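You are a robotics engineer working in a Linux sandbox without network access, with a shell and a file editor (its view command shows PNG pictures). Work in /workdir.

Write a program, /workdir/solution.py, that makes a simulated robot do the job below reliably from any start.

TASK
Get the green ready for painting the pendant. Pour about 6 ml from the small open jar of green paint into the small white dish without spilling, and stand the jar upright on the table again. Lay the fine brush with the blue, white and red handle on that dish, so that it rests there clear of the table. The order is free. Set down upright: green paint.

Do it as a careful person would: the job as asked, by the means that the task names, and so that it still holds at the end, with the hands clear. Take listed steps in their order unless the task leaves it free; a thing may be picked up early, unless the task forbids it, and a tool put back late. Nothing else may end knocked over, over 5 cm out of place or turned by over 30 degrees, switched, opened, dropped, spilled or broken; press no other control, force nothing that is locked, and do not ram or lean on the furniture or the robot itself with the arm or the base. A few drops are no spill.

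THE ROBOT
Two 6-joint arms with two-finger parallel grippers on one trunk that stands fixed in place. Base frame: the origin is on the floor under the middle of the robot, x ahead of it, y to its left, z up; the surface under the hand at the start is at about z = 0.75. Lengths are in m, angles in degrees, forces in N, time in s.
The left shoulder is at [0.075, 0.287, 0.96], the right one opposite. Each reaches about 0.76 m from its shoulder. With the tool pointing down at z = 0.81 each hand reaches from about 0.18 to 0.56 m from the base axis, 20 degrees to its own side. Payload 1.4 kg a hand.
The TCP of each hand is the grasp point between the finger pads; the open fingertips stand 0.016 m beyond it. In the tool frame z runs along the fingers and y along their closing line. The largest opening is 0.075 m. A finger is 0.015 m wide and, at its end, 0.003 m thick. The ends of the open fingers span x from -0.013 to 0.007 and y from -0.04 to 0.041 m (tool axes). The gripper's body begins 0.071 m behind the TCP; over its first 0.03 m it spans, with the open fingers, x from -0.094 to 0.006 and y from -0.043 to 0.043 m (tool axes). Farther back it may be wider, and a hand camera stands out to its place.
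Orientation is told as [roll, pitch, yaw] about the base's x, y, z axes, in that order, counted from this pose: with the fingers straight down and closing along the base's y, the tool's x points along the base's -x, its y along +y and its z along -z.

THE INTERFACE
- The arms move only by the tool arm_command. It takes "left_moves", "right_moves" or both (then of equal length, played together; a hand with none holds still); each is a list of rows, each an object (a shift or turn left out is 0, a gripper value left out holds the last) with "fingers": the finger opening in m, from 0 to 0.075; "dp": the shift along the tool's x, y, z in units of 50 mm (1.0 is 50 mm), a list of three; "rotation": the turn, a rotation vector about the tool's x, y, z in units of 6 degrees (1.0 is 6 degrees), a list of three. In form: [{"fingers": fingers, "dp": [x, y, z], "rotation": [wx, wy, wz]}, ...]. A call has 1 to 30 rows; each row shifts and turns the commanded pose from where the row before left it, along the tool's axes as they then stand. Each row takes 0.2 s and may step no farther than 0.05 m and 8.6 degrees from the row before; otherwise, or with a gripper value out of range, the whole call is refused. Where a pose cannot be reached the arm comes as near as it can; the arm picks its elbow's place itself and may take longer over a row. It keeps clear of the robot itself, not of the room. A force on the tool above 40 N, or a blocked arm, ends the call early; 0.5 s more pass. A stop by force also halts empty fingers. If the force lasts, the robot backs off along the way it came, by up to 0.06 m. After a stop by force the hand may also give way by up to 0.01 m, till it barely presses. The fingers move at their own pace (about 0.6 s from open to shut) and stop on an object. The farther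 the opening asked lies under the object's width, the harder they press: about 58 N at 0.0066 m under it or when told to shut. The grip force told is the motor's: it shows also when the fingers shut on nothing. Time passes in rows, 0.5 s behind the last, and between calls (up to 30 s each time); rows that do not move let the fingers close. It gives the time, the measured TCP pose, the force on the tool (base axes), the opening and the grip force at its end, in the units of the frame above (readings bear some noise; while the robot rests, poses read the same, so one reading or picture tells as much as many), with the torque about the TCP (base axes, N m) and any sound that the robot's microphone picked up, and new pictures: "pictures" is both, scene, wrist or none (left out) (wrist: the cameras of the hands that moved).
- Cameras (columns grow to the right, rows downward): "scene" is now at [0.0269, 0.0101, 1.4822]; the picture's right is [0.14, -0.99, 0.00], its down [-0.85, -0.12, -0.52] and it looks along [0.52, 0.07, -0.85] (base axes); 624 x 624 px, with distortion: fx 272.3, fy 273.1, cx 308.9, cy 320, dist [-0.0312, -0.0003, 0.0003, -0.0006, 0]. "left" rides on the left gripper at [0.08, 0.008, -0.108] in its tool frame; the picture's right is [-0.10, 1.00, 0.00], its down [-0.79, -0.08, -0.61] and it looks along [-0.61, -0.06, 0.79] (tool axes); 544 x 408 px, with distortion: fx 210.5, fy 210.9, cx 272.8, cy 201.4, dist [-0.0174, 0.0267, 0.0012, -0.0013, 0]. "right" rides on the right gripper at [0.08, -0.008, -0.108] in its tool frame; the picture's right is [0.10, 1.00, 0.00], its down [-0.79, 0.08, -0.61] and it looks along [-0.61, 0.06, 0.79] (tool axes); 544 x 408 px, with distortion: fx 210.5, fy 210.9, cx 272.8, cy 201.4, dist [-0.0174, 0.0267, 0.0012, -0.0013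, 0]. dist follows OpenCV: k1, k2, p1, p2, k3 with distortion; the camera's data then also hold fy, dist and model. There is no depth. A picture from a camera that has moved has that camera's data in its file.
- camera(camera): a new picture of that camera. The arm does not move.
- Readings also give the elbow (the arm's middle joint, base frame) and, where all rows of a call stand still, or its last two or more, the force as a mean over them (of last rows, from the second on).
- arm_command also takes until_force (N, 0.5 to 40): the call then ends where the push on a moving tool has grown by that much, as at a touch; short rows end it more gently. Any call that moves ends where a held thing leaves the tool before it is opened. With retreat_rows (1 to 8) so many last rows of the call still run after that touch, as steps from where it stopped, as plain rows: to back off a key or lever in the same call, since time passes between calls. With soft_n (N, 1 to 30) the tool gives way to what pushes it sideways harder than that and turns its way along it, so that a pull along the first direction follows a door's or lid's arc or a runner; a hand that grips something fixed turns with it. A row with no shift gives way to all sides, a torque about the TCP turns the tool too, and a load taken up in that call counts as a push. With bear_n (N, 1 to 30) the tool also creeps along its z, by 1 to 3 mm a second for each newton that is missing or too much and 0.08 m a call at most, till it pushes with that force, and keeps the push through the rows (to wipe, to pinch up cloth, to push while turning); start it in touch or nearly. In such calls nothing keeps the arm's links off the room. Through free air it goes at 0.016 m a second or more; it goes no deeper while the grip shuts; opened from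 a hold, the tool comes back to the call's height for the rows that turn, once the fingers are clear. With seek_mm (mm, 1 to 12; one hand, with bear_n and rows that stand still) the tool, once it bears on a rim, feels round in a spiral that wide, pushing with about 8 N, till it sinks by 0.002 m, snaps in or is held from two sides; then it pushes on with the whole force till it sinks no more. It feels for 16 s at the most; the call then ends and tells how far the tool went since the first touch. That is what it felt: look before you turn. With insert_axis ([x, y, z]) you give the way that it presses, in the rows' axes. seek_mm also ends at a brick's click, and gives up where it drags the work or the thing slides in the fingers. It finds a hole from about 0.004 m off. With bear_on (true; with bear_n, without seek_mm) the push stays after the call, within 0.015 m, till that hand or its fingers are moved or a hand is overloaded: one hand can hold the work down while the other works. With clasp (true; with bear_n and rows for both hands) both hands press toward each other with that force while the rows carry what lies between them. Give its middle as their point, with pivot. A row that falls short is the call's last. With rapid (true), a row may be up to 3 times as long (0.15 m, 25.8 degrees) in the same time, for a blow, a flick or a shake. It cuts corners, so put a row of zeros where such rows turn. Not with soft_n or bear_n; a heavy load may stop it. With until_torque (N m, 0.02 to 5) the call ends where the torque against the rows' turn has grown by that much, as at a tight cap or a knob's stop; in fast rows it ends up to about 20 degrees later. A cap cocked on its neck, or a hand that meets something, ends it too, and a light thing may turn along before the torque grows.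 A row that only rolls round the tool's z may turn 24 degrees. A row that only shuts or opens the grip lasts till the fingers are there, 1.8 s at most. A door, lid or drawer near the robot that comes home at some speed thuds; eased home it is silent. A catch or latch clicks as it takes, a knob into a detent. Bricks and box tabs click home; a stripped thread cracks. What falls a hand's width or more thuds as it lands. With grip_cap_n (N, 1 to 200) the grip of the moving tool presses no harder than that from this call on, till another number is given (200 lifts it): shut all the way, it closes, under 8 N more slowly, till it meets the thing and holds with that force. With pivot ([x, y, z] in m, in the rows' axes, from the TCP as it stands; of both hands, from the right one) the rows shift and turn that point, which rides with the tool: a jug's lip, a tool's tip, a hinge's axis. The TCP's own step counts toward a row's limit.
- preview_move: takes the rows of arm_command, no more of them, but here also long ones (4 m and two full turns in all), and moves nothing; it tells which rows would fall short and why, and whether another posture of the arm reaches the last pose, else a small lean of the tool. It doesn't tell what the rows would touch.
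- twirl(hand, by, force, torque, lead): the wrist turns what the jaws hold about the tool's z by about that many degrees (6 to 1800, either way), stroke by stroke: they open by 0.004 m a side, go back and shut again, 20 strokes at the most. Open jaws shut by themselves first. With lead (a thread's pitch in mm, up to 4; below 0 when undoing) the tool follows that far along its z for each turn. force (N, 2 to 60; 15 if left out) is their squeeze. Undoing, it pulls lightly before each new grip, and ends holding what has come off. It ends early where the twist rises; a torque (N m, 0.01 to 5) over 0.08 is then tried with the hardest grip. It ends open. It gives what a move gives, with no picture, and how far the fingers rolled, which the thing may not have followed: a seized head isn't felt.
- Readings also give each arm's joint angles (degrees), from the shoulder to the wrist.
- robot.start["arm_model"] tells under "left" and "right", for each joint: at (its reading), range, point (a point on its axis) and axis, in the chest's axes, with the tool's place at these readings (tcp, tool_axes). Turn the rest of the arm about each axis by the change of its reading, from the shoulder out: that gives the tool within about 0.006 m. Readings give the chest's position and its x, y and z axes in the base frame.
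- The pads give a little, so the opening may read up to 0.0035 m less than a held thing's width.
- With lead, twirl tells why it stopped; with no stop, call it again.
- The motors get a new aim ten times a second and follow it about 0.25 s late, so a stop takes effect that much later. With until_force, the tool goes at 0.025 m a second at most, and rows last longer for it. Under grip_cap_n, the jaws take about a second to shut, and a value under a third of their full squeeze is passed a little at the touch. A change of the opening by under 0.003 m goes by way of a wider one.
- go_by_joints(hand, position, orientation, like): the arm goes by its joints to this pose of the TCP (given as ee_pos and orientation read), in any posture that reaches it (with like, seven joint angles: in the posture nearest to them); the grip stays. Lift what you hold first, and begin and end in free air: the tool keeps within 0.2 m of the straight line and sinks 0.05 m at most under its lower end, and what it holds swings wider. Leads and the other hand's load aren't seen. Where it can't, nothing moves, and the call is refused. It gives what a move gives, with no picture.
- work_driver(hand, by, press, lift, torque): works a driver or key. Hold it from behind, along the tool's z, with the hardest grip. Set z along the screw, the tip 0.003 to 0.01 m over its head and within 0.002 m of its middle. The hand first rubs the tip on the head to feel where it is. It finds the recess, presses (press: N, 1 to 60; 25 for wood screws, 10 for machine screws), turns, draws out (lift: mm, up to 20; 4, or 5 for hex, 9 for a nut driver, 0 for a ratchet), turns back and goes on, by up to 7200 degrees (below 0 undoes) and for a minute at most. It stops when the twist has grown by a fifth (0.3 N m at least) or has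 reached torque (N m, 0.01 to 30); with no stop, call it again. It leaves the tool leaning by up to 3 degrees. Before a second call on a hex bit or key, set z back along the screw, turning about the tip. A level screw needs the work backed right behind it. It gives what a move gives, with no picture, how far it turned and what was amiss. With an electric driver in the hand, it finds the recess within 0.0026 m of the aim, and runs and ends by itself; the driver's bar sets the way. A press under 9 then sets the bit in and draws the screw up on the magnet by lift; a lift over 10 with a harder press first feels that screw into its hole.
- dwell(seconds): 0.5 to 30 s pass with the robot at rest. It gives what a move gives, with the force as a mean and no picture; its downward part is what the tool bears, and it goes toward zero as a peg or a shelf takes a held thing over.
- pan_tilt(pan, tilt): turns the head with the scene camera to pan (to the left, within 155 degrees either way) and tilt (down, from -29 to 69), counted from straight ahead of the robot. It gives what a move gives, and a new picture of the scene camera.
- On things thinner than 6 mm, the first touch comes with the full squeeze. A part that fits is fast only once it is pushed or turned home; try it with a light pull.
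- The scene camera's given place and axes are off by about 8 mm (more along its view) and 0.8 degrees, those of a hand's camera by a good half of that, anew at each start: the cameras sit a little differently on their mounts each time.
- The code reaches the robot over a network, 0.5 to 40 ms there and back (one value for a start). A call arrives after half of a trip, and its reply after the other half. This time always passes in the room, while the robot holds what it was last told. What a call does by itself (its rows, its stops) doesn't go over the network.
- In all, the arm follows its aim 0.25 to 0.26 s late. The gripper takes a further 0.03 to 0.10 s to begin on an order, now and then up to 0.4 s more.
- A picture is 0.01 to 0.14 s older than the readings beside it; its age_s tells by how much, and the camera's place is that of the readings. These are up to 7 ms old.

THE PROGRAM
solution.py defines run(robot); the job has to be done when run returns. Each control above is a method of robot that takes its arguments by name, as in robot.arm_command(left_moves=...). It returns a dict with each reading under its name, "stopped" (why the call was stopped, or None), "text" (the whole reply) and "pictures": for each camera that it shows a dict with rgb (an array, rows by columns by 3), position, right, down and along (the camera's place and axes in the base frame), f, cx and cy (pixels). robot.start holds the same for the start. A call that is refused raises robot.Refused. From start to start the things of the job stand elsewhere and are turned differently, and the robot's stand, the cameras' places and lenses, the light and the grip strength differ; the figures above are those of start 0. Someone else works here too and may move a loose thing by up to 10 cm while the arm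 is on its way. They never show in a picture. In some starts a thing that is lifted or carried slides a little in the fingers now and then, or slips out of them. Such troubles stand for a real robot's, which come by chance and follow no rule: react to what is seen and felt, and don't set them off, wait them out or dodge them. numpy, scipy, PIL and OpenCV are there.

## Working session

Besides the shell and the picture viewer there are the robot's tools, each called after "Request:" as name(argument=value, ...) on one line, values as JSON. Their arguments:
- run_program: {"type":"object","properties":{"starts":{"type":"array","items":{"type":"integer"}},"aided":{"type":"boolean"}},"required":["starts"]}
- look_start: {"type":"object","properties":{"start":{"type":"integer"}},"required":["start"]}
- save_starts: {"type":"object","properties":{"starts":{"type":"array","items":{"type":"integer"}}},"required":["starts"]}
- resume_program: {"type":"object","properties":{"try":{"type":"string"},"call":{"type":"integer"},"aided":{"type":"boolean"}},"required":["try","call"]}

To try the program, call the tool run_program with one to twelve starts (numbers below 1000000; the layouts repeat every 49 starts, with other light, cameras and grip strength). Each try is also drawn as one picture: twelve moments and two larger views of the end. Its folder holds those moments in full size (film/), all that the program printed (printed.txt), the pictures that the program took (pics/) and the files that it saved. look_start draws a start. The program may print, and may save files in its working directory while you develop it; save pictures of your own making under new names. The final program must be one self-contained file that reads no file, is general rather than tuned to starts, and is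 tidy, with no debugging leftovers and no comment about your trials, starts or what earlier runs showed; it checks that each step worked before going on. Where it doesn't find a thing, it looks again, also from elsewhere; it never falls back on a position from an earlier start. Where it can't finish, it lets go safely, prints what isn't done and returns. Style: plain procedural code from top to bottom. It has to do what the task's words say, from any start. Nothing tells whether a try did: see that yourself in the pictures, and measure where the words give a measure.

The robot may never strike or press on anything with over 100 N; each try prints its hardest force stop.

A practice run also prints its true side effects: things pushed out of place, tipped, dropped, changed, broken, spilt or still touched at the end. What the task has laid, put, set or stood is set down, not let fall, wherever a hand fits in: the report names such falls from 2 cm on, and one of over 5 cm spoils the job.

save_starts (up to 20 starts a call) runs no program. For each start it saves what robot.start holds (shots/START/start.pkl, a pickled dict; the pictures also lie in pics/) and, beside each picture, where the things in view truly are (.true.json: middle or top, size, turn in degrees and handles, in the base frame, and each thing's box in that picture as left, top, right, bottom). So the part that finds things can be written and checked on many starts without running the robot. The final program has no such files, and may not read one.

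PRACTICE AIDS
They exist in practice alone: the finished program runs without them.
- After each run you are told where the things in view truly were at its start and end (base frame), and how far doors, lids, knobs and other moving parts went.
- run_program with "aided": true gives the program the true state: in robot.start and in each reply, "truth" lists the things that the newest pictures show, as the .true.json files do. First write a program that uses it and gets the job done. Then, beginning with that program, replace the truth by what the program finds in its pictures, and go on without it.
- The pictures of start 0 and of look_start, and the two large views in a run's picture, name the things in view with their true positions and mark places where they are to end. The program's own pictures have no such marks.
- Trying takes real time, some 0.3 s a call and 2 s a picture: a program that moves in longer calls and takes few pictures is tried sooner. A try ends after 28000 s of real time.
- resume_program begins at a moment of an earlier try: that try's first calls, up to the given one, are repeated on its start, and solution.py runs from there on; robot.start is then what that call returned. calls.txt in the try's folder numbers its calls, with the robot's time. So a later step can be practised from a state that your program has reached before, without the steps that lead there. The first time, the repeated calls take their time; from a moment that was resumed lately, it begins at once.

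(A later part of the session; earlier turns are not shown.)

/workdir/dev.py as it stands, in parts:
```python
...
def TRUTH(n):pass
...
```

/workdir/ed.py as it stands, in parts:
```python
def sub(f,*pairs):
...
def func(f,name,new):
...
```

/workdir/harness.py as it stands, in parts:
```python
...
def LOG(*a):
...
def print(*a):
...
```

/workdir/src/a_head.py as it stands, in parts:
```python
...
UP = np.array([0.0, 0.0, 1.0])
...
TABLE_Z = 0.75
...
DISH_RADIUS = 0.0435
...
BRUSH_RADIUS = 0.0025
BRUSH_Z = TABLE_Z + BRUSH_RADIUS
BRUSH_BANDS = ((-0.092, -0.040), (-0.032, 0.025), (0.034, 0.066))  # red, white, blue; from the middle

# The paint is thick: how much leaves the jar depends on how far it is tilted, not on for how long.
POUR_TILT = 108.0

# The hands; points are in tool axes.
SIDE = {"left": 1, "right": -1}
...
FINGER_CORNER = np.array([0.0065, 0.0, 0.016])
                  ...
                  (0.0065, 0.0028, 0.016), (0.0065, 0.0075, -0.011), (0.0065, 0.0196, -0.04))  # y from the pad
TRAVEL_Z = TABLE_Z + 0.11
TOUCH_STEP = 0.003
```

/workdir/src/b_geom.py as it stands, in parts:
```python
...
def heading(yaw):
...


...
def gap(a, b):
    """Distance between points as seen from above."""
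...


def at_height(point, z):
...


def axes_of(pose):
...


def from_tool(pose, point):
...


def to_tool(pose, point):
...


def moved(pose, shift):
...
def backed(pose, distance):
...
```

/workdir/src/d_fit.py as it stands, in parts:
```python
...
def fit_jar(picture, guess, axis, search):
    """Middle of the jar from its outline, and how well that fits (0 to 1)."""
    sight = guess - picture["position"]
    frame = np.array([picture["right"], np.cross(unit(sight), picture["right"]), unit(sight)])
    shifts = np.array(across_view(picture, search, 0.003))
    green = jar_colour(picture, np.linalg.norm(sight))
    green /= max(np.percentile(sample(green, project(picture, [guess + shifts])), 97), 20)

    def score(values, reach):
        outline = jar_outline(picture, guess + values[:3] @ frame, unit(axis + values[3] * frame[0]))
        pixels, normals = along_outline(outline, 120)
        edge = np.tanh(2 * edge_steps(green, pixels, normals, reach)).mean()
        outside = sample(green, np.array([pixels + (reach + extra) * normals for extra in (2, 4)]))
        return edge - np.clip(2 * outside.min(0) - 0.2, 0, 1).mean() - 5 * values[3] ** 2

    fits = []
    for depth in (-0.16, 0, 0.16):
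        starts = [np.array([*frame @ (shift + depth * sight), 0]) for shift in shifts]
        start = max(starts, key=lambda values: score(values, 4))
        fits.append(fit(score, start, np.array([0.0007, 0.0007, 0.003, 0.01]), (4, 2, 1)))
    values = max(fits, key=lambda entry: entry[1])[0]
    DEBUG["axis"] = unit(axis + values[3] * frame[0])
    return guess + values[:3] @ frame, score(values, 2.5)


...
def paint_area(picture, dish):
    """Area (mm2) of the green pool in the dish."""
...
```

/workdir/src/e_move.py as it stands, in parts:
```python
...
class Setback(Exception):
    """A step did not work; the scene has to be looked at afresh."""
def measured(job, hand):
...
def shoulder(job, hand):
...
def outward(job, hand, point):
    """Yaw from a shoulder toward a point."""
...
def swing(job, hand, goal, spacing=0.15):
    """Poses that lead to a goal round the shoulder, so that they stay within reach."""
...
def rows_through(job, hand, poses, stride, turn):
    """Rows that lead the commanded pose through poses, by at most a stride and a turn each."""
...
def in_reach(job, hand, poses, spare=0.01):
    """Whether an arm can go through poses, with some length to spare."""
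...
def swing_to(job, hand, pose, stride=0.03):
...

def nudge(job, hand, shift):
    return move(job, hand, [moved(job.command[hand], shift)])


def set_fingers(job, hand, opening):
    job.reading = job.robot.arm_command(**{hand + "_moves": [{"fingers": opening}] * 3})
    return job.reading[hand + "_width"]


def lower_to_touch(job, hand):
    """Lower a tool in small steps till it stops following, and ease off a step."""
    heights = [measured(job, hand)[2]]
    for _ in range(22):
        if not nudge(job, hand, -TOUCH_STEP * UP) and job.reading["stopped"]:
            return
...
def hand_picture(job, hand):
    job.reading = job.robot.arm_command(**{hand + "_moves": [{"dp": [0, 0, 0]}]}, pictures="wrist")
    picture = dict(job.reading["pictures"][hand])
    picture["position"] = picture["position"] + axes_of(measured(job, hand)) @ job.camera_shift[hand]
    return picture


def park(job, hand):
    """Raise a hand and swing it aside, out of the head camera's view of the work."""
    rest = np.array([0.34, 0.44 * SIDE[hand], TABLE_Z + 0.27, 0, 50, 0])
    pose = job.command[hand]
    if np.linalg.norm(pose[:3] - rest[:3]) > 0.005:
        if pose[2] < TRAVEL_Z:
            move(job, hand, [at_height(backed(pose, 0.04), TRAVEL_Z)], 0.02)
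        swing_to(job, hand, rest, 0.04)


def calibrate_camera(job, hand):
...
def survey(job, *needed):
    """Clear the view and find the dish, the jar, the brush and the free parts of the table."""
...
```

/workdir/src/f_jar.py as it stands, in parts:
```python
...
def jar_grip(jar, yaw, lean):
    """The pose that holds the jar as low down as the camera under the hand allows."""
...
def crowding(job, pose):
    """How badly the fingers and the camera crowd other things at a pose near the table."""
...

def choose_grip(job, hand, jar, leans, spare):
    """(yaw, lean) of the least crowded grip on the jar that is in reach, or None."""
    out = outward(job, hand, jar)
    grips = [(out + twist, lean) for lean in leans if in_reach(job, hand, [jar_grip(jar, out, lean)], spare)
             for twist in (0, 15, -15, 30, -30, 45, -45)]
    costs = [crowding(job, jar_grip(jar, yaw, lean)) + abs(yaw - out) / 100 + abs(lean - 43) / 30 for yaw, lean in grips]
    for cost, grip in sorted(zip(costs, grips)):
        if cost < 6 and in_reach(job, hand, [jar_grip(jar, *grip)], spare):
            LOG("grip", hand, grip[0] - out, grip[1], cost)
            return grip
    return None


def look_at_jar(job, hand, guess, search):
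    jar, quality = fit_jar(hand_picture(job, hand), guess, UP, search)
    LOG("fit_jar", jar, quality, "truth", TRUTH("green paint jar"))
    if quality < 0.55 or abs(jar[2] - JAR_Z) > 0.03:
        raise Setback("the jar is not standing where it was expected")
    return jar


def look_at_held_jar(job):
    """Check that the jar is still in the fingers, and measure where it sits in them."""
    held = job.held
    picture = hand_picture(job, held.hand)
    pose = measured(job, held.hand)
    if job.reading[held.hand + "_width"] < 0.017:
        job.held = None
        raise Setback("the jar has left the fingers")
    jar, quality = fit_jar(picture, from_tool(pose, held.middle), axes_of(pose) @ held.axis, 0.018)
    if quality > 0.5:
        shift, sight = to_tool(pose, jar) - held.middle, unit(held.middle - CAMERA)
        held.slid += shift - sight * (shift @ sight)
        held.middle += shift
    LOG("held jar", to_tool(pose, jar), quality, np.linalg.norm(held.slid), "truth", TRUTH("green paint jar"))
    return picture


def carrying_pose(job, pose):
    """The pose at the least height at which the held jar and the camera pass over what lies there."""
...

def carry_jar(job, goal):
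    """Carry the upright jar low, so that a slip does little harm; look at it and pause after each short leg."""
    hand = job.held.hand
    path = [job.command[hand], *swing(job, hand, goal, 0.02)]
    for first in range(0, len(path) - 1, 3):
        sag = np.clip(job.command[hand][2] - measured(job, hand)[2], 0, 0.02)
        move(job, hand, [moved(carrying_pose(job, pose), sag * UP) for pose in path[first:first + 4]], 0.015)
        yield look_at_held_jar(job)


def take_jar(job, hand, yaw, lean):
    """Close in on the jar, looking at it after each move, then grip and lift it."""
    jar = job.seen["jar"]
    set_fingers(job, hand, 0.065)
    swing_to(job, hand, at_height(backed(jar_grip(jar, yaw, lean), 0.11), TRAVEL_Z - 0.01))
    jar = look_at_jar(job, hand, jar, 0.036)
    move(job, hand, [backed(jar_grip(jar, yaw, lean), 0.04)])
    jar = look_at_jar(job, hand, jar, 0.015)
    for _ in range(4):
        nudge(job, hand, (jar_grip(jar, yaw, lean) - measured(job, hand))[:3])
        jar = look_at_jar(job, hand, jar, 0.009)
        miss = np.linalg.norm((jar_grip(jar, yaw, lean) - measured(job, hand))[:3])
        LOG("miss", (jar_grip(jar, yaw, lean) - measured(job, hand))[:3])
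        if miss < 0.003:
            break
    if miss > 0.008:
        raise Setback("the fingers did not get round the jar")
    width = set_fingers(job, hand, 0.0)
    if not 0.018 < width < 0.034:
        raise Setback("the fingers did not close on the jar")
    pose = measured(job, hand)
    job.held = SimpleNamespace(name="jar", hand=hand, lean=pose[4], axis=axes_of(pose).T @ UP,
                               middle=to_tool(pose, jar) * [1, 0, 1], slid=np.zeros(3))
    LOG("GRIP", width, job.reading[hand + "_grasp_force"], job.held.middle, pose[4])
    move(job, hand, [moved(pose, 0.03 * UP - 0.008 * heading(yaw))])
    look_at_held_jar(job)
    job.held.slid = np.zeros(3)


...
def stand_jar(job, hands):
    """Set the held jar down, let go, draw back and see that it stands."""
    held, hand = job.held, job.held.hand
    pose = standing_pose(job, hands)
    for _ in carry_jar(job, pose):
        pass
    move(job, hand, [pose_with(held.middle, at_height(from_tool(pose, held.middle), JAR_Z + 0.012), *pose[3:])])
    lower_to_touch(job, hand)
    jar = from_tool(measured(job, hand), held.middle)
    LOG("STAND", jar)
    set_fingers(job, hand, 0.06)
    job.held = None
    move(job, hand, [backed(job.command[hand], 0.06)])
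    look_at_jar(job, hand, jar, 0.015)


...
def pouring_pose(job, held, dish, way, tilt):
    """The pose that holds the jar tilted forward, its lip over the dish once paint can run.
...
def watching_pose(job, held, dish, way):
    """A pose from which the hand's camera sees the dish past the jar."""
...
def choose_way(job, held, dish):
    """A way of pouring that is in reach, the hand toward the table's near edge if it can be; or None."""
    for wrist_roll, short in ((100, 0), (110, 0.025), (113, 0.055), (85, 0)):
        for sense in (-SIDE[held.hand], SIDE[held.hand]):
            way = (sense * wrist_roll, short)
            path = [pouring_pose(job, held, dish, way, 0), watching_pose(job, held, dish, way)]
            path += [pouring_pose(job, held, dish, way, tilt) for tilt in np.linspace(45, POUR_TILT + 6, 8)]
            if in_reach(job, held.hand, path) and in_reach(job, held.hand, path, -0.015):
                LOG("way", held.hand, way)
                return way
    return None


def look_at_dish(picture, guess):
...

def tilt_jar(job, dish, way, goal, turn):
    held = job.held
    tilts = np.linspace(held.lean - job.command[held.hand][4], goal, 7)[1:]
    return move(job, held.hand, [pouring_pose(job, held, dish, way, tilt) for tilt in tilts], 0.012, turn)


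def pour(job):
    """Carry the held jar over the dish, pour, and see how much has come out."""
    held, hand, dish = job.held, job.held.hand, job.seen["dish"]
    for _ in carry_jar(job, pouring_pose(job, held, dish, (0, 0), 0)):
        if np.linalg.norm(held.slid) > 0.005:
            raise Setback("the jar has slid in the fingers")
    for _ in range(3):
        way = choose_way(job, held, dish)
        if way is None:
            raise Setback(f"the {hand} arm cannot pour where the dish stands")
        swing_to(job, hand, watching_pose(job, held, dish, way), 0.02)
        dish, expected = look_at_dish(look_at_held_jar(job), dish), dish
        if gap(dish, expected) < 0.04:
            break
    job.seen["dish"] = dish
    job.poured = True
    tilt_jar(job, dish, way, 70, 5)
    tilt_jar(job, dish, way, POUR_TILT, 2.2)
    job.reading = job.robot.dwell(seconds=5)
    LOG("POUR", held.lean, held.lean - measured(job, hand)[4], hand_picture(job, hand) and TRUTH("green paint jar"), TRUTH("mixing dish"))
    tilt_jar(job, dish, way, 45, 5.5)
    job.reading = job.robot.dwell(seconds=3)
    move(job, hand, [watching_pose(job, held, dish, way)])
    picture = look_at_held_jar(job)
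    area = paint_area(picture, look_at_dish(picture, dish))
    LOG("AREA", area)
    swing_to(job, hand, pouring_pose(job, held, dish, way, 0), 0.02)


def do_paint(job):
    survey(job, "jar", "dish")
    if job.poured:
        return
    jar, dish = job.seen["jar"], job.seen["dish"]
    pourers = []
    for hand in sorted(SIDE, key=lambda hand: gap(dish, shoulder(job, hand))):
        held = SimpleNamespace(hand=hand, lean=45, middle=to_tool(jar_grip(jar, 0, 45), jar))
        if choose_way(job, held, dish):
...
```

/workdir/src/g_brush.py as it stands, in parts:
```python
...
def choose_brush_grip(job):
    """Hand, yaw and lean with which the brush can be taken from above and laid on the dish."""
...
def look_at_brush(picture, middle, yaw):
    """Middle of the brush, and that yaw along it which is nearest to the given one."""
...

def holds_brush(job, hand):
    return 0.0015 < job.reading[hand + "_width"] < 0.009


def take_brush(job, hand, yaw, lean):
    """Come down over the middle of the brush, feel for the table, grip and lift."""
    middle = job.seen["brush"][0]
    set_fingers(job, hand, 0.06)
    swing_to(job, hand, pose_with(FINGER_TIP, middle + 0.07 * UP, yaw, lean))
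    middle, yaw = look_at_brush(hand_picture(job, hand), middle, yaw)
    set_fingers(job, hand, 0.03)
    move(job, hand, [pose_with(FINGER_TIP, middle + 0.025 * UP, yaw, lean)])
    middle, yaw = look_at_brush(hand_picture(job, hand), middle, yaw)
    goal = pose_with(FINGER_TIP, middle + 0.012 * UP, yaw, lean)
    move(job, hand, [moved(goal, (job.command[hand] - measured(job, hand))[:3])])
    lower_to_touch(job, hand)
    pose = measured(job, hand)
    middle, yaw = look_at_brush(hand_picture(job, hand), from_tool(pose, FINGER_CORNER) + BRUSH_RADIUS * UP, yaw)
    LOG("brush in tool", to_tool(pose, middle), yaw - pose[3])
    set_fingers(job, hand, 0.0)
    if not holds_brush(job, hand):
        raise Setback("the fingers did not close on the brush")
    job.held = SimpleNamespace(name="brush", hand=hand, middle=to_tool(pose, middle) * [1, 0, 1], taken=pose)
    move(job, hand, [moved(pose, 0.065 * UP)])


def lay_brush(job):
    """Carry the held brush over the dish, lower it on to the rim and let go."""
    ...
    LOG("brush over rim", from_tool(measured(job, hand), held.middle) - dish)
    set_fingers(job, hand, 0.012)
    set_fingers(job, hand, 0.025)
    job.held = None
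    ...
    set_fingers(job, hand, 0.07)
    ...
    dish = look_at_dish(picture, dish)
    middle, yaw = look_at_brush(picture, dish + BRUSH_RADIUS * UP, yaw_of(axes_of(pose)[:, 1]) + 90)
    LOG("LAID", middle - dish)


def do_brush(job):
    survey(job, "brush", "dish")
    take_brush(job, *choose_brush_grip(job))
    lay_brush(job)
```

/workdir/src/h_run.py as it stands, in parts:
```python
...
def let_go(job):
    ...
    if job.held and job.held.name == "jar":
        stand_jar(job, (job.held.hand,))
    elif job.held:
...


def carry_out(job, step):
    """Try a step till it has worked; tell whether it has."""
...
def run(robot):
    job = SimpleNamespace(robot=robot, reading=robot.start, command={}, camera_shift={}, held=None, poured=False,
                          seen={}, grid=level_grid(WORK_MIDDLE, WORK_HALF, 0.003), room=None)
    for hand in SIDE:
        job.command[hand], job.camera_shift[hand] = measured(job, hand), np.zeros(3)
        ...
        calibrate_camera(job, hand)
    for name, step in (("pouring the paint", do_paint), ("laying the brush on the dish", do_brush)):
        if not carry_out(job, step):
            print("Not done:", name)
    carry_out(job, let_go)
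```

```bash
cd /workdir && cp -r src old/src2 && cat > e1.py <<'EOF'
from ed import *
sub('d_fit.py','''    values = max(fits, key=lambda entry: entry[1])[0]
''','''    fits = [(values, quality) for values, quality in fits if abs(values[2]) < 0.25 * np.linalg.norm(sight)]
    values = max(fits, key=lambda entry: entry[1], default=(np.zeros(4), 0))[0]
''')
sub('a_head.py','''BRUSH_Z = TABLE_Z + BRUSH_RADIUS
''','','''TRAVEL_Z =''','''JAR_LEANS = (35, 43, 48, 52, 55, 58, 61)
POURING_LEAN = 54  # leaning farther reaches farther, but holds the jar too high up for pouring
TRAVEL_Z =''')
func('e_move.py','move','''
def send_rows(job, hand, rows, **options):
    """Play rows, and check that the hand still has what it held."""
    job.reading = job.robot.arm_command(**{hand + "_moves": rows}, **options)
    if job.held and job.held.hand == hand and job.reading[hand + "_width"] < 0.5 * job.held.width:
        name, job.held = job.held.name, None
        job.command[hand] = measured(job, hand)
        raise Setback(f"the {name} has left the fingers")


def move(job, hand, poses, stride=0.01, turn=5.0):
    """Lead a tool through poses; tell whether it got there."""
    rows = rows_through(job, hand, poses, stride, turn)
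    for first in range(0, len(rows), 30):
        send_rows(job, hand, rows[first:first + 30])
        if job.reading["stopped"] or "out of reach" in job.reading["text"]:
            job.command[hand] = measured(job, hand)
            return False
    job.command[hand] = poses[-1]
    return True
''')
func('e_move.py','nudge','''
def nudge(job, hand, shift):
    return move(job, hand, [moved(job.command[hand], shift)])


def reach_for(job, hand, pose):
    """Move slowly to a pose, or as near to it as leaves the elbow a little bent."""
    for short in np.arange(0, 0.03, 0.002):
        goal = moved(pose, -short * heading(outward(job, hand, pose)))
        if in_reach(job, hand, [goal], 0.004):
            move(job, hand, [goal], 0.004)
            return
    raise Setback(f"the {hand} arm does not reach so far")
''')
sub('e_move.py','''    job.reading = job.robot.arm_command(**{hand + "_moves": [{"fingers": opening}] * 3})
''','''    send_rows(job, hand, [{"fingers": opening}] * 3)
''','''    job.reading = job.robot.arm_command(**{hand + "_moves": [{"dp": [0, 0, 0]}]}, pictures="wrist")
''','''    send_rows(job, hand, [{"dp": [0, 0, 0]}], pictures="wrist")
''','''rest[:3]) > 0.005:''','''rest[:3]) > 0.02:''','''        swing_to(job, hand, rest, 0.04)
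''','''        swing_to(job, hand, rest, 0.04)
        job.command[hand] = measured(job, hand)
''')
func('f_jar.py','choose_grip','''
def choose_grip(job, hand, jar):
    """(yaw, lean) of the least crowded grip on the jar that is in reach, or None."""
    out = outward(job, hand, jar)
    grips = []
    for lean in JAR_LEANS:
        spare = np.interp(lean, [48, 58, 61], [0.015, 0.002, -0.02])
        if in_reach(job, hand, [jar_grip(jar, out, lean)], spare):
            for twist in range(-45, 46, 15):
                cost = abs(twist) / 100 + abs(lean - 43) / 30 + 2 * (lean > POURING_LEAN)
                grips.append((cost + crowding(job, jar_grip(jar, out + twist, lean)), out + twist, lean, spare))
    for cost, yaw, lean, spare in sorted(grips):
        if cost < 6 and in_reach(job, hand, [jar_grip(jar, yaw, lean)], spare if yaw == out else 0.015):
            LOG("grip", hand, yaw - out, lean, cost)
            return yaw, lean
    return None
''')
sub('f_jar.py','quality < 0.55 or','quality < 0.45 or','''    if job.reading[held.hand + "_width"] < 0.017:
        job.held = None
        raise Setback("the jar has left the fingers")
''','','if quality > 0.5:','if quality > 0.45:','"""Check that the jar is still in the fingers, and measure where it sits in them."""','"""Measure where the jar sits in the fingers, and how far it has slid."""')
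func('f_jar.py','carry_jar','''
def carry_jar(job, goal, slide_limit=np.inf):
    """Carry the upright jar low, so that a slip does little harm, and look at it after each short leg."""
    hand = job.held.hand
    path = [job.command[hand], *swing(job, hand, goal, 0.02)]
    for first in range(0, len(path) - 1, 3):
        sag = np.clip(job.command[hand][2] - measured(job, hand)[2], 0, 0.02)
        stride = np.interp(gap(path[first], shoulder(job, hand)), [0.62, 0.7], [0.015, 0.005])
        move(job, hand, [moved(carrying_pose(job, pose), sag * UP) for pose in path[first:first + 4]], stride)
        look_at_held_jar(job)
        if np.linalg.norm(job.held.slid) > slide_limit:
            raise Setback("the jar has slid in the fingers")
''')
func('f_jar.py','take_jar','''
def face_jar(job, hand, grip):
    """Bring an open hand before the jar and find the jar with its camera."""
    set_fingers(job, hand, 0.065)
    swing_to(job, hand, at_height(backed(jar_grip(job.seen["jar"], *grip), 0.11), TRAVEL_Z - 0.01))
    return look_at_jar(job, hand, job.seen["jar"], 0.036)


def take_jar(job, hand, grip):
    """Close in on the jar, looking at it after each move, then grip and lift it."""
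    jar = face_jar(job, hand, grip)
    yaw, lean = choose_grip(job, hand, jar) or grip
    move(job, hand, [backed(jar_grip(jar, yaw, lean), distance) for distance in (0.1, 0.04)])
    jar = look_at_jar(job, hand, jar, 0.015)
    miss = (jar_grip(jar, yaw, lean) - measured(job, hand))[:3]
    for _ in range(4):
        reach_for(job, hand, moved(job.command[hand], miss))
        jar = look_at_jar(job, hand, jar, 0.009)
        miss = (jar_grip(jar, yaw, lean) - measured(job, hand))[:3]
        LOG("miss", miss)
        if np.linalg.norm(miss) < 0.003:
            break
    depth = (from_tool(measured(job, hand), FINGER_CORNER) - jar) @ heading(yaw)
    if np.linalg.norm(miss) > 0.01 or depth < -0.004:
        raise Setback("the fingers did not get round the jar")
    width = set_fingers(job, hand, 0.0)
    if not 0.018 < width < 0.034:
        raise Setback("the fingers did not close on the jar")
    pose = measured(job, hand)
    job.held = SimpleNamespace(name="jar", hand=hand, width=width, lean=pose[4], axis=axes_of(pose).T @ UP,
                               middle=to_tool(pose, jar) * [1, 0, 1], slid=np.zeros(3),
                               firm=lean < POURING_LEAN and width > 0.025 and depth > 0)
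    LOG("GRIP", width, job.reading[hand + "_grasp_force"], job.held.middle, depth, pose[4])
    reach_for(job, hand, moved(pose, 0.03 * UP - 0.008 * heading(yaw)))
    look_at_held_jar(job)
    job.held.slid = np.zeros(3)
''')
sub('f_jar.py','''    for _ in carry_jar(job, pose):
        pass
''','''    carry_jar(job, pose)
''')
func('f_jar.py','tilt_jar','''
def watch_dish(job):
    """Hold the jar, half tilted, over the dish; find the dish, a way of pouring and the area of the paint in it."""
    for _ in range(3):
        expected = job.seen["dish"]
        way = choose_way(job, job.held, expected)
        if way is None:
            raise Setback(f"the {job.held.hand} arm cannot pour where the dish stands")
        swing_to(job, job.held.hand, watching_pose(job, job.held, expected, way), 0.02)
        picture = look_at_held_jar(job)
        job.seen["dish"] = look_at_dish(picture, expected)
        if gap(job.seen["dish"], expected) < 0.04:
            return job.seen["dish"], way, paint_area(picture, job.seen["dish"])
    raise Setback("the dish does not stay in place")


def tilt_jar(job, dish, way, goal, turn):
    held = job.held
    for _ in range(2):
        tilts = np.linspace(held.lean - job.command[held.hand][4], goal, 7)[1:]
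        if move(job, held.hand, [pouring_pose(job, held, dish, way, tilt) for tilt in tilts], 0.012, turn):
            return
''')
func('f_jar.py','pour','''
def pour(job):
    """Carry the held jar over the dish and pour, till the pool is as large as it should be."""
    held = job.held
    carry_jar(job, pouring_pose(job, held, job.seen["dish"], (0, 0), 0), SLIDE_LIMIT)
    dish, way, pool = watch_dish(job)
    for tilt in POUR_TILTS:
        if pool > 0.8 * POOL_AREA or np.linalg.norm(held.slid) > SLIDE_LIMIT:
            break
        tilt_jar(job, dish, way, 70, 5)
        tilt_jar(job, dish, way, tilt, 2.2)
        job.reading = job.robot.dwell(seconds=5)
        LOG("POUR", held.lean, held.lean - measured(job, held.hand)[4], hand_picture(job, held.hand) and TRUTH("green paint jar"), TRUTH("mixing dish"))
        tilt_jar(job, dish, way, 45, 5.5)
        job.reading = job.robot.dwell(seconds=3)
        move(job, held.hand, [watching_pose(job, held, dish, way)])
        picture = look_at_held_jar(job)
        dish = job.seen["dish"] = look_at_dish(picture, dish)
        pool = paint_area(picture, dish)
        LOG("AREA", pool)
    swing_to(job, held.hand, pouring_pose(job, held, dish, way, 0), 0.02)
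    if pool < 0.6 * POOL_AREA:
        raise Setback("too little paint is in the dish")
''')
func('f_jar.py','do_paint','''
def pouring_hands(job):
    """The hands that can pour where the dish stands, the nearer one first."""
    jar, dish = job.seen["jar"], job.seen["dish"]
    middle = to_tool(jar_grip(jar, 0, 45), jar)
    hands = sorted(SIDE, key=lambda hand: gap(dish, shoulder(job, hand)))
    return [hand for hand in hands if choose_way(job, SimpleNamespace(hand=hand, lean=45, middle=middle), dish)]


def choose_hand(job, pourers):
    """A hand and its grip on the jar: one that can go on to pour, else the one that reaches the jar best."""
    grips = {}
    for hand in dict.fromkeys([*pourers, *SIDE]):
        grip = choose_grip(job, hand, job.seen["jar"])
        if grip and hand in pourers and grip[1] < POURING_LEAN:
            return hand, grip
        if grip:
            grips[hand] = grip
    if not grips:
        raise Setback("no arm reaches the jar")
    return min(grips.items(), key=lambda entry: gap(job.seen["jar"], shoulder(job, entry[0])))


def do_pouring(job):
    """Take the jar and pour; a jar that is too far off for that is first stood nearer."""
    for _ in range(3):
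        survey(job, "jar", "dish")
        pourers = pouring_hands(job)
        if not pourers:
            raise Setback("no arm can pour where the dish stands")
        hand, grip = choose_hand(job, pourers)
        take_jar(job, hand, grip)
        if hand in pourers and job.held.firm:
            pour(job)
            return
        stand_jar(job, [hand] if hand in pourers else [hand, pourers[0]])
    raise Setback("no hand got a hold on the jar that is fit for pouring")


def do_standing(job):
    """Stand the jar up; if it is out of the hand already, see that it stands."""
    if job.held:
        stand_jar(job, [job.held.hand])
    else:
        survey(job, "jar", "dish")
        face_jar(job, *choose_hand(job, []))
''')
sub('f_jar.py','POUR_TILT + 6','POUR_TILTS[-1]')
sub('a_head.py','''POUR_TILT = 108.0
''','''POUR_TILTS = (108.0, 114.0)  # for 6 ml, and for topping up
POOL_AREA = 1280.0  # mm2 that 6 ml cover in the dish
SLIDE_LIMIT = 0.005
''')
func('g_brush.py','holds_brush','')
sub('g_brush.py','''    set_fingers(job, hand, 0.0)
    if not holds_brush(job, hand):
''','''    width = set_fingers(job, hand, 0.0)
    if not 0.0015 < width < 0.009:
''','hand=hand, middle=to_tool(pose, middle) * [1, 0, 1], taken=pose)','''hand=hand, width=width, taken=pose,
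                               middle=to_tool(pose, middle) * [1, 0, 1])''',
'''    if not holds_brush(job, hand):
        job.held = None
        raise Setback("the brush has left the fingers")
''','','''    LOG("LAID", middle - dish)
''','''    LOG("LAID", middle - dish)
    if gap(middle, dish) > 0.033:
        raise Setback("the brush does not rest across the dish")
''','''    middle, yaw = look_at_brush(picture, dish + BRUSH''','''    middle, _ = look_at_brush(picture, dish + BRUSH''',
'''    take_brush(job, *choose_brush_grip(job))
    lay_brush(job)
''','''    if gap(job.seen["brush"][0], job.seen["dish"]) > DISH_RADIUS:
        take_brush(job, *choose_brush_grip(job))
        lay_brush(job)
''')
sub('h_run.py','stand_jar(job, (job.held.hand,))','stand_jar(job, [job.held.hand])',' poured=False,\n                          seen={},',' seen={},\n                         ',
'''    for name, step in (("pouring the paint", do_paint), ("laying the brush on the dish", do_brush)):
        if not carry_out(job, step):
            print("Not done:", name)
    carry_out(job, let_go)
''','''    for name, step in (("pouring the paint", do_pouring), ("standing the jar upright", do_standing),
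                       ("laying the brush on the dish", do_brush), ("taking the hands clear", let_go)):
        if not carry_out(job, step):
            print("Not done:", name)
    LOG("FINAL", survey(job), job.seen)
''')
EOF
python e1.py && python build.py dev && cat src/h_run.py | tail -18
```

```text
1026 lines
        except (Setback, job.robot.Refused) as trouble:
            print("Setback:", trouble)
    return False


def run(robot):
    job = SimpleNamespace(robot=robot, reading=robot.start, command={}, camera_shift={}, held=None, seen={},
                          grid=level_grid(WORK_MIDDLE, WORK_HALF, 0.003), room=None)
    for hand in SIDE:
        job.command[hand], job.camera_shift[hand] = measured(job, hand), np.zeros(3)
    for hand in SIDE:
        park(job, hand)
        calibrate_camera(job, hand)
    for name, step in (("pouring the paint", do_pouring), ("standing the jar upright", do_standing),
                       ("laying the brush on the dish", do_brush), ("taking the hands clear", let_go)):
        if not carry_out(job, step):
            print("Not done:", name)
    LOG("FINAL", survey(job), job.seen)
```

Request:
run_program(starts=[6,7,8,9,17,24,28,29], aided=true)

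```text
start 6: the program ran to its end; ended at 157 s after 142 calls; force stops 0; side effects: none; picture: runs/022_start6/film.png
truly, at the start (base frame, m): green paint jar middle [0.586, 0.021, 0.768], turned -28.0 degrees; mixing dish middle [0.36, 0.186, 0.763], turned 68.0 degrees; work table top [0.665, 0.0, 0.75], turned -90.0 degrees; fine paint brush middle [0.298, -0.121, 0.753], turned 68.0 degrees; flat paint brush middle [0.405, 0.335, 0.754], turned -98.0 degrees; resin brush middle [0.438, 0.335, 0.753], turned -94.0 degrees; sponge middle [0.43, -0.5, 0.766]; wooden liner brush middle [0.415, -0.345, 0.753], turned 103.0 degrees; cotton bud middle [0.485, -0.36, 0.752], turned 70.0 degrees; cotton bud middle [0.508, -0.385, 0.752], turned 81.0 degrees; necklace middle [0.522, -0.462, 0.752], turned -90.0 degrees; blue paint jar lid middle [0.525, -0.275, 0.785], turned -80.0 degrees; blue paint jar middle [0.525, -0.275, 0.768], turned -80.0 degrees; half-painted pendant middle [0.45, -0.001, 0.751], turned -90.0 degrees; water glass middle [0.6, -0.365, 0.787], turned -90.0 degrees; orange paint jar lid middle [0.664, 0.203, 0.785], turned -124.0 degrees
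truly, at the end (base frame, m): green paint jar middle [0.499, 0.123, 0.768], turned 16.0 degrees; mixing dish middle [0.36, 0.186, 0.763], turned 69.0 degrees; work table top [0.665, 0.0, 0.75], turned -90.0 degrees; fine paint brush middle [0.357, 0.199, 0.778], turned 108.0 degrees; yellow pendant middle [0.48, 0.56, 0.805], turned -90.0 degrees; flat paint brush middle [0.405, 0.335, 0.754], turned -98.0 degrees; sponge middle [0.43, -0.5, 0.766]; banding wheel middle [0.48, 0.56, 0.798], turned to -0.0 degrees (shut 0.0, open 360.0); resin brush middle [0.438, 0.335, 0.753], turned -94.0 degrees; wooden liner brush middle [0.415, -0.345, 0.753], turned 103.0 degrees; banding wheel base middle [0.48, 0.56, 0.768], turned -90.0 degrees; cotton bud middle [0.485, -0.36, 0.752], turned 70.0 degrees; pencil middle [0.38, 0.62, 0.754], turned -86.0 degrees; cotton bud middle [0.508, -0.385, 0.752], turned 81.0 degrees; necklace middle [0.522, -0.462, 0.752], turned -90.0 degrees; blue paint jar lid middle [0.525, -0.275, 0.785], turned -80.0 degrees
truly, parts that move: banding wheel turns from 0 (shut) to 360 (open) degrees: -0 at the start, -0 to -0 on the way, -0 at the end

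start 7: the program ran to its end; ended at 157 s after 151 calls; force stops 0; side effects: none; picture: runs/022_start7/film.png
truly, at the start (base frame, m): green paint jar middle [0.518, -0.204, 0.768], turned 60.0 degrees; mixing dish middle [0.542, 0.057, 0.763], turned 160.0 degrees; work table top [0.765, -0.05, 0.75], turned -90.0 degrees; fine paint brush middle [0.336, -0.146, 0.753], turned 173.0 degrees; sponge middle [0.53, -0.55, 0.766]; wooden liner brush middle [0.515, -0.395, 0.753], turned 103.0 degrees; half-painted pendant middle [0.55, -0.052, 0.751], turned -90.0 degrees; flat paint brush middle [0.505, 0.285, 0.754], turned -98.0 degrees; cotton bud middle [0.585, -0.41, 0.752], turned 70.0 degrees; resin brush middle [0.538, 0.285, 0.753], turned -94.0 degrees; cotton bud middle [0.608, -0.435, 0.752], turned 81.0 degrees; necklace middle [0.622, -0.512, 0.752], turned -90.0 degrees
truly, at the end (base frame, m): green paint jar middle [0.59, 0.187, 0.768], turned 96.0 degrees; mixing dish middle [0.541, 0.056, 0.763], turned 156.0 degrees; work table top [0.765, -0.05, 0.75], turned -90.0 degrees; fine paint brush middle [0.535, 0.055, 0.778], turned 140.0 degrees; wooden liner brush middle [0.515, -0.395, 0.753], turned 103.0 degrees; pencil middle [0.48, 0.57, 0.754], turned -86.0 degrees; yellow pendant middle [0.58, 0.51, 0.805], turned -90.0 degrees; sponge middle [0.53, -0.55, 0.766]; banding wheel middle [0.58, 0.51, 0.798], turned to -0.0 degrees (shut 0.0, open 360.0); flat paint brush middle [0.505, 0.285, 0.754], turned -98.0 degrees; banding wheel base middle [0.58, 0.51, 0.768], turned -90.0 degrees; cotton bud middle [0.585, -0.41, 0.752], turned 70.0 degrees; resin brush middle [0.538, 0.285, 0.753], turned -94.0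 degrees; cotton bud middle [0.608, -0.435, 0.752], turned 81.0 degrees; blue paint jar lid middle [0.625, -0.325, 0.785], turned -80.0 degrees; necklace middle [0.622, -0.512, 0.752], turned -90.0 degrees
truly, parts that move: banding wheel turns from 0 (shut) to 360 (open) degrees: -0 at the start, -0 to -0 on the way, -0 at the end

start 8: the program ran to its end; ended at 292 s after 544 calls; force stops 2, the hardest at 40 N; side effects: none; picture: runs/022_start8/film.png
truly, at the start (base frame, m): green paint jar middle [0.712, 0.004, 0.768], turned 97.0 degrees; mixing dish middle [0.294, 0.132, 0.763], turned -111.0 degrees; work table top [0.765, 0.05, 0.75], turned -90.0 degrees; fine paint brush middle [0.268, -0.078, 0.753], turned 91.0 degrees; sponge middle [0.53, -0.45, 0.766]; flat paint brush middle [0.505, 0.385, 0.754], turned -98.0 degrees; wooden liner brush middle [0.515, -0.295, 0.753], turned 103.0 degrees; resin brush middle [0.538, 0.385, 0.753], turned -94.0 degrees; half-painted pendant middle [0.55, 0.048, 0.751], turned -90.0 degrees; cotton bud middle [0.585, -0.31, 0.752], turned 70.0 degrees; cotton bud middle [0.608, -0.335, 0.752], turned 81.0 degrees; necklace middle [0.622, -0.412, 0.752], turned -90.0 degrees; blue paint jar lid middle [0.625, -0.225, 0.785], turned -80.0 degrees
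truly, at the end (base frame, m): green paint jar middle [0.712, 0.004, 0.768], turned 97.0 degrees; mixing dish middle [0.294, 0.132, 0.763], turned -111.0 degrees; work table top [0.765, 0.05, 0.75], turned -90.0 degrees; fine paint brush middle [0.291, 0.135, 0.778], turned 141.0 degrees; sponge middle [0.53, -0.45, 0.766]; flat paint brush middle [0.505, 0.385, 0.754], turned -98.0 degrees; resin brush middle [0.538, 0.385, 0.753], turned -94.0 degrees; wooden liner brush middle [0.515, -0.295, 0.753], turned 103.0 degrees; yellow pendant middle [0.58, 0.61, 0.805], turned -90.0 degrees; banding wheel middle [0.58, 0.61, 0.798], turned to -0.0 degrees (shut 0.0, open 360.0); cotton bud middle [0.585, -0.31, 0.752], turned 70.0 degrees; necklace middle [0.622, -0.412, 0.752], turned -90.0 degrees; pencil middle [0.48, 0.67, 0.754], turned -86.0 degrees; cotton bud middle [0.608, -0.335, 0.752], turned 81.0 degrees; banding wheel base middle [0.58, 0.61, 0.768], turned -90.0 degrees; blue paint jar lid middle [0.625, -0.225, 0.785], turned -80.0 degrees
truly, parts that move: banding wheel turns from 0 (shut) to 360 (open) degrees: -0 at the start, -0 to -0 on the way, -0 at the end
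Setback: the fingers did not get round the jar
Setback: the fingers did not get round the jar
Setback: the fingers did not get round the jar
Setback: the fingers did not get round the jar
Setback: the jar is not standing where it was expected
Setback: the jar is not standing where it was expected
Setback: the fingers did not get round the jar
Not done: pouring the paint
Setback: the brush is not where it was expected

start 9: the program ran to its end; ended at 193 s after 170 calls; force stops 0; side effects: none; picture: runs/022_start9/film.png
truly, at the start (base frame, m): green paint jar middle [0.679, -0.05, 0.768], turned 110.0 degrees; mixing dish middle [0.379, 0.143, 0.763], turned 48.0 degrees; work table top [0.715, 0.05, 0.75], turned -90.0 degrees; fine paint brush middle [0.285, -0.188, 0.753], turned 137.0 degrees; flat paint brush middle [0.455, 0.385, 0.754], turned -98.0 degrees; half-painted pendant middle [0.5, 0.049, 0.751], turned -90.0 degrees; sponge middle [0.48, -0.45, 0.766]; resin brush middle [0.488, 0.385, 0.753], turned -94.0 degrees; wooden liner brush middle [0.465, -0.295, 0.753], turned 103.0 degrees; cotton bud middle [0.535, -0.31, 0.752], turned 70.0 degrees; necklace middle [0.572, -0.412, 0.752], turned -90.0 degrees; green paint jar lid middle [0.552, -0.047, 0.755], turned -90.0 degrees; cotton bud middle [0.558, -0.335, 0.752], turned 81.0 degrees; yellow paint jar lid middle [0.705, 0.178, 0.785], turned -68.0 degrees; orange paint jar lid middle [0.714, 0.253, 0.785], turned -124.0 degrees; yellow paint jar middle [0.705, 0.178, 0.768], turned -68.0 degrees
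truly, at the end (base frame, m): green paint jar middle [0.424, 0.014, 0.768], turned 143.0 degrees; mixing dish middle [0.379, 0.143, 0.763], turned 49.0 degrees; work table top [0.715, 0.05, 0.75], turned -90.0 degrees; fine paint brush middle [0.376, 0.143, 0.778], turned 154.0 degrees; flat paint brush middle [0.455, 0.385, 0.754], turned -98.0 degrees; sponge middle [0.48, -0.45, 0.766]; resin brush middle [0.488, 0.385, 0.753], turned -94.0 degrees; yellow pendant middle [0.53, 0.61, 0.805], turned -90.0 degrees; wooden liner brush middle [0.465, -0.295, 0.753], turned 103.0 degrees; banding wheel middle [0.53, 0.61, 0.798], turned to -0.0 degrees (shut 0.0, open 360.0); necklace middle [0.572, -0.412, 0.752], turned -90.0 degrees; banding wheel base middle [0.53, 0.61, 0.768], turned -90.0 degrees; pencil middle [0.43, 0.67, 0.754], turned -86.0 degrees; cotton bud middle [0.535, -0.31, 0.752], turned 70.0 degrees; cotton bud middle [0.558, -0.335, 0.752], turned 81.0 degrees; blue paint jar lid middle [0.575, -0.225, 0.785], turned -80.0 degrees
truly, parts that move: banding wheel turns from 0 (shut) to 360 (open) degrees: -0 at the start, -0 to -0 on the way, -0 at the end; curing lamp drawer slides from 0 (shut) to 100 (open) mm: 0 at the start, 0 to 0 on the way, 0 at the end
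Setback: cannot find the jar

start 17: the program ran to its end; ended at 152 s after 139 calls; force stops 0; side effects: none; picture: runs/022_start17/film.png
truly, at the start (base frame, m): green paint jar middle [0.632, 0.036, 0.768], turned -93.0 degrees; mixing dish middle [0.255, 0.1, 0.763], turned 154.0 degrees; work table top [0.715, 0.1, 0.75], turned -90.0 degrees; fine paint brush middle [0.285, -0.09, 0.753], turned 134.0 degrees; half-painted pendant middle [0.5, 0.099, 0.751], turned -90.0 degrees; flat paint brush middle [0.455, 0.435, 0.754], turned -98.0 degrees; resin brush middle [0.488, 0.435, 0.753], turned -94.0 degrees; wooden liner brush middle [0.465, -0.245, 0.753], turned 103.0 degrees; blue paint jar lid middle [0.575, -0.175, 0.785], turned -80.0 degrees; green paint jar lid middle [0.552, 0.003, 0.755], turned -90.0 degrees; blue paint jar middle [0.575, -0.175, 0.768], turned -80.0 degrees; cotton bud middle [0.535, -0.26, 0.752], turned 70.0 degrees; yellow paint jar lid middle [0.705, 0.228, 0.785], turned -68.0 degrees
truly, at the end (base frame, m): green paint jar middle [0.37, 0.013, 0.768], turned -159.0 degrees; mixing dish middle [0.255, 0.1, 0.763], turned 154.0 degrees; work table top [0.715, 0.1, 0.75], turned -90.0 degrees; fine paint brush middle [0.255, 0.102, 0.778], turned 157.0 degrees; flat paint brush middle [0.455, 0.435, 0.754], turned -98.0 degrees; resin brush middle [0.488, 0.435, 0.753], turned -94.0 degrees; sponge middle [0.48, -0.4, 0.766]; wooden liner brush middle [0.465, -0.245, 0.753], turned 103.0 degrees; yellow pendant middle [0.53, 0.66, 0.805], turned -90.0 degrees; banding wheel middle [0.53, 0.66, 0.798], turned to -0.0 degrees (shut 0.0, open 360.0); necklace middle [0.572, -0.362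, 0.752], turned -90.0 degrees; cotton bud middle [0.535, -0.26, 0.752], turned 70.0 degrees; cotton bud middle [0.558, -0.285, 0.752], turned 81.0 degrees; banding wheel base middle [0.53, 0.66, 0.768], turned -90.0 degrees; pencil middle [0.43, 0.72, 0.754], turned -86.0 degrees; square pendant blank middle [0.65, 0.51, 0.752], turned -84.0 degrees
truly, parts that move: banding wheel turns from 0 (shut) to 360 (open) degrees: -0 at the start, -0 to -0 on the way, -0 at the end; hair dryer switch slides from 0 (shut) to 24 (open) mm: -0 at the start, -0 to -0 on the way, -0 at the end

start 24: the program ran to its end; ended at 147 s after 136 calls; force stops 0; side effects: none; picture: runs/022_start24/film.png
truly, at the start (base frame, m): green paint jar middle [0.42, -0.121, 0.768], turned -162.0 degrees; mixing dish middle [0.251, 0.118, 0.763], turned -76.0 degrees; work table top [0.665, 0.0, 0.75], turned -90.0 degrees; fine paint brush middle [0.217, -0.104, 0.753], turned -141.0 degrees; sponge middle [0.43, -0.5, 0.766]; wooden liner brush middle [0.415, -0.345, 0.753], turned 103.0 degrees; half-painted pendant middle [0.45, -0.001, 0.751], turned -90.0 degrees; cotton bud middle [0.485, -0.36, 0.752], turned 70.0 degrees; flat paint brush middle [0.405, 0.335, 0.754], turned -98.0 degrees; cotton bud middle [0.508, -0.385, 0.752], turned 81.0 degrees; resin brush middle [0.438, 0.335, 0.753], turned -94.0 degrees; necklace middle [0.522, -0.462, 0.752], turned -90.0 degrees; blue paint jar lid middle [0.525, -0.275, 0.785], turned -80.0 degrees; blue paint jar middle [0.525, -0.275, 0.768], turned -80.0 degrees; green paint jar lid middle [0.502, -0.097, 0.755], turned -90.0 degrees; water glass middle [0.6, -0.365, 0.787], turned -90.0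 degrees
truly, at the end (base frame, m): green paint jar middle [0.36, 0.013, 0.768], turned -116.0 degrees; mixing dish middle [0.251, 0.118, 0.763], turned -76.0 degrees; work table top [0.665, 0.0, 0.75], turned -90.0 degrees; fine paint brush middle [0.238, 0.122, 0.778], turned 161.0 degrees; sponge middle [0.43, -0.5, 0.766]; wooden liner brush middle [0.415, -0.345, 0.753], turned 103.0 degrees; yellow pendant middle [0.48, 0.56, 0.805], turned -90.0 degrees; banding wheel middle [0.48, 0.56, 0.798], turned to -0.0 degrees (shut 0.0, open 360.0); cotton bud middle [0.485, -0.36, 0.752], turned 70.0 degrees; flat paint brush middle [0.405, 0.335, 0.754], turned -98.0 degrees; cotton bud middle [0.508, -0.385, 0.752], turned 81.0 degrees; resin brush middle [0.438, 0.335, 0.753], turned -94.0 degrees; necklace middle [0.522, -0.462, 0.752], turned -90.0 degrees; banding wheel base middle [0.48, 0.56, 0.768], turned -90.0 degrees; blue paint jar lid middle [0.525, -0.275, 0.785], turned -80.0 degrees; pencil middle [0.38, 0.62, 0.754], turned -86.0 degrees
truly, parts that move: banding wheel turns from 0 (shut) to 360 (open) degrees: -0 at the start, -0 to -0 on the way, -0 at the end

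start 28: the program ran to its end; ended at 230 s after 256 calls; force stops 0; side effects: jar green tipped; picture: runs/022_start28/film.png
truly, at the start (base frame, m): green paint jar middle [0.627, -0.052, 0.768], turned 79.0 degrees; mixing dish middle [0.247, 0.086, 0.763], turned -127.0 degrees; work table top [0.715, 0.0, 0.75], turned -90.0 degrees; fine paint brush middle [0.295, -0.157, 0.753], turned 107.0 degrees; half-painted pendant middle [0.5, -0.001, 0.751], turned -90.0 degrees; flat paint brush middle [0.455, 0.335, 0.754], turned -98.0 degrees; wooden liner brush middle [0.465, -0.345, 0.753], turned 103.0 degrees; green paint jar lid middle [0.552, -0.097, 0.755], turned -90.0 degrees; resin brush middle [0.488, 0.335, 0.753], turned -94.0 degrees; blue paint jar lid middle [0.575, -0.275, 0.785], turned -80.0 degrees; blue paint jar middle [0.575, -0.275, 0.768], turned -80.0 degrees; cotton bud middle [0.535, -0.36, 0.752], turned 70.0 degrees; cotton bud middle [0.558, -0.385, 0.752], turned 81.0 degrees; red and white earring middle [0.647, -0.174, 0.751], turned 122.0 degrees
truly, at the end (base frame, m): green paint jar middle [0.35, 0.011, 0.764], turned 161.0 degrees; mixing dish middle [0.247, 0.086, 0.763], turned -127.0 degrees; work table top [0.715, 0.0, 0.75], turned -90.0 degrees; fine paint brush middle [0.247, 0.091, 0.778], turned 119.0 degrees; sponge middle [0.48, -0.5, 0.766]; wooden liner brush middle [0.465, -0.345, 0.753], turned 103.0 degrees; yellow pendant middle [0.53, 0.56, 0.805], turned -90.0 degrees; flat paint brush middle [0.455, 0.335, 0.754], turned -98.0 degrees; banding wheel middle [0.53, 0.56, 0.798], turned to -0.0 degrees (shut 0.0, open 360.0); resin brush middle [0.488, 0.335, 0.753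], turned -94.0 degrees; cotton bud middle [0.535, -0.36, 0.752], turned 70.0 degrees; pencil middle [0.43, 0.62, 0.754], turned -86.0 degrees; cotton bud middle [0.558, -0.385, 0.752], turned 81.0 degrees; necklace middle [0.572, -0.462, 0.752], turned -90.0 degrees; banding wheel base middle [0.53, 0.56, 0.768], turned -90.0 degrees; blue paint jar lid middle [0.575, -0.275, 0.785], turned -80.0 degrees
truly, parts that move: banding wheel turns from 0 (shut) to 360 (open) degrees: -0 at the start, -0 to -0 on the way, -0 at the end
Setback: the left arm cannot pour where the dish stands

start 29: the program ran to its end; ended at 158 s after 157 calls; force stops 0; side effects: none; picture: runs/022_start29/film.png
truly, at the start (base frame, m): green paint jar middle [0.563, -0.241, 0.768], turned -22.0 degrees; mixing dish middle [0.48, 0.071, 0.763], turned 158.0 degrees; work table top [0.765, -0.05, 0.75], turned -90.0 degrees; fine paint brush middle [0.321, -0.148, 0.753], turned -115.0 degrees; wooden liner brush middle [0.515, -0.395, 0.753], turned 103.0 degrees; sponge middle [0.53, -0.55, 0.766]; half-painted pendant middle [0.55, -0.052, 0.751], turned -90.0 degrees; flat paint brush middle [0.505, 0.285, 0.754], turned -98.0 degrees; cotton bud middle [0.585, -0.41, 0.752], turned 70.0 degrees; resin brush middle [0.538, 0.285, 0.753], turned -94.0 degrees; cotton bud middle [0.608, -0.435, 0.752], turned 81.0 degrees; necklace middle [0.622, -0.512, 0.752], turned -90.0 degrees
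truly, at the end (base frame, m): green paint jar middle [0.489, -0.088, 0.768], turned -2.0 degrees; mixing dish middle [0.479, 0.071, 0.763], turned 153.0 degrees; work table top [0.765, -0.05, 0.75], turned -90.0 degrees; fine paint brush middle [0.483, 0.069, 0.778], turned -55.0 degrees; pencil middle [0.48, 0.57, 0.754], turned -86.0 degrees; wooden liner brush middle [0.515, -0.395, 0.753], turned 103.0 degrees; yellow pendant middle [0.58, 0.51, 0.805], turned -90.0 degrees; banding wheel middle [0.58, 0.51, 0.798], turned to -0.0 degrees (shut 0.0, open 360.0); sponge middle [0.53, -0.55, 0.766]; flat paint brush middle [0.505, 0.285, 0.754], turned -98.0 degrees; banding wheel base middle [0.58, 0.51, 0.768], turned -90.0 degrees; resin brush middle [0.538, 0.285, 0.753], turned -94.0 degrees; cotton bud middle [0.585, -0.41, 0.752], turned 70.0 degrees; cotton bud middle [0.608, -0.435, 0.752], turned 81.0 degrees; blue paint jar lid middle [0.625, -0.325, 0.785], turned -80.0 degrees; necklace middle [0.622, -0.512, 0.752], turned -90.0 degrees
truly, parts that move: banding wheel turns from 0 (shut) to 360 (open) degrees: -0 at the start, -0 to -0 on the way, -0 at the end
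```

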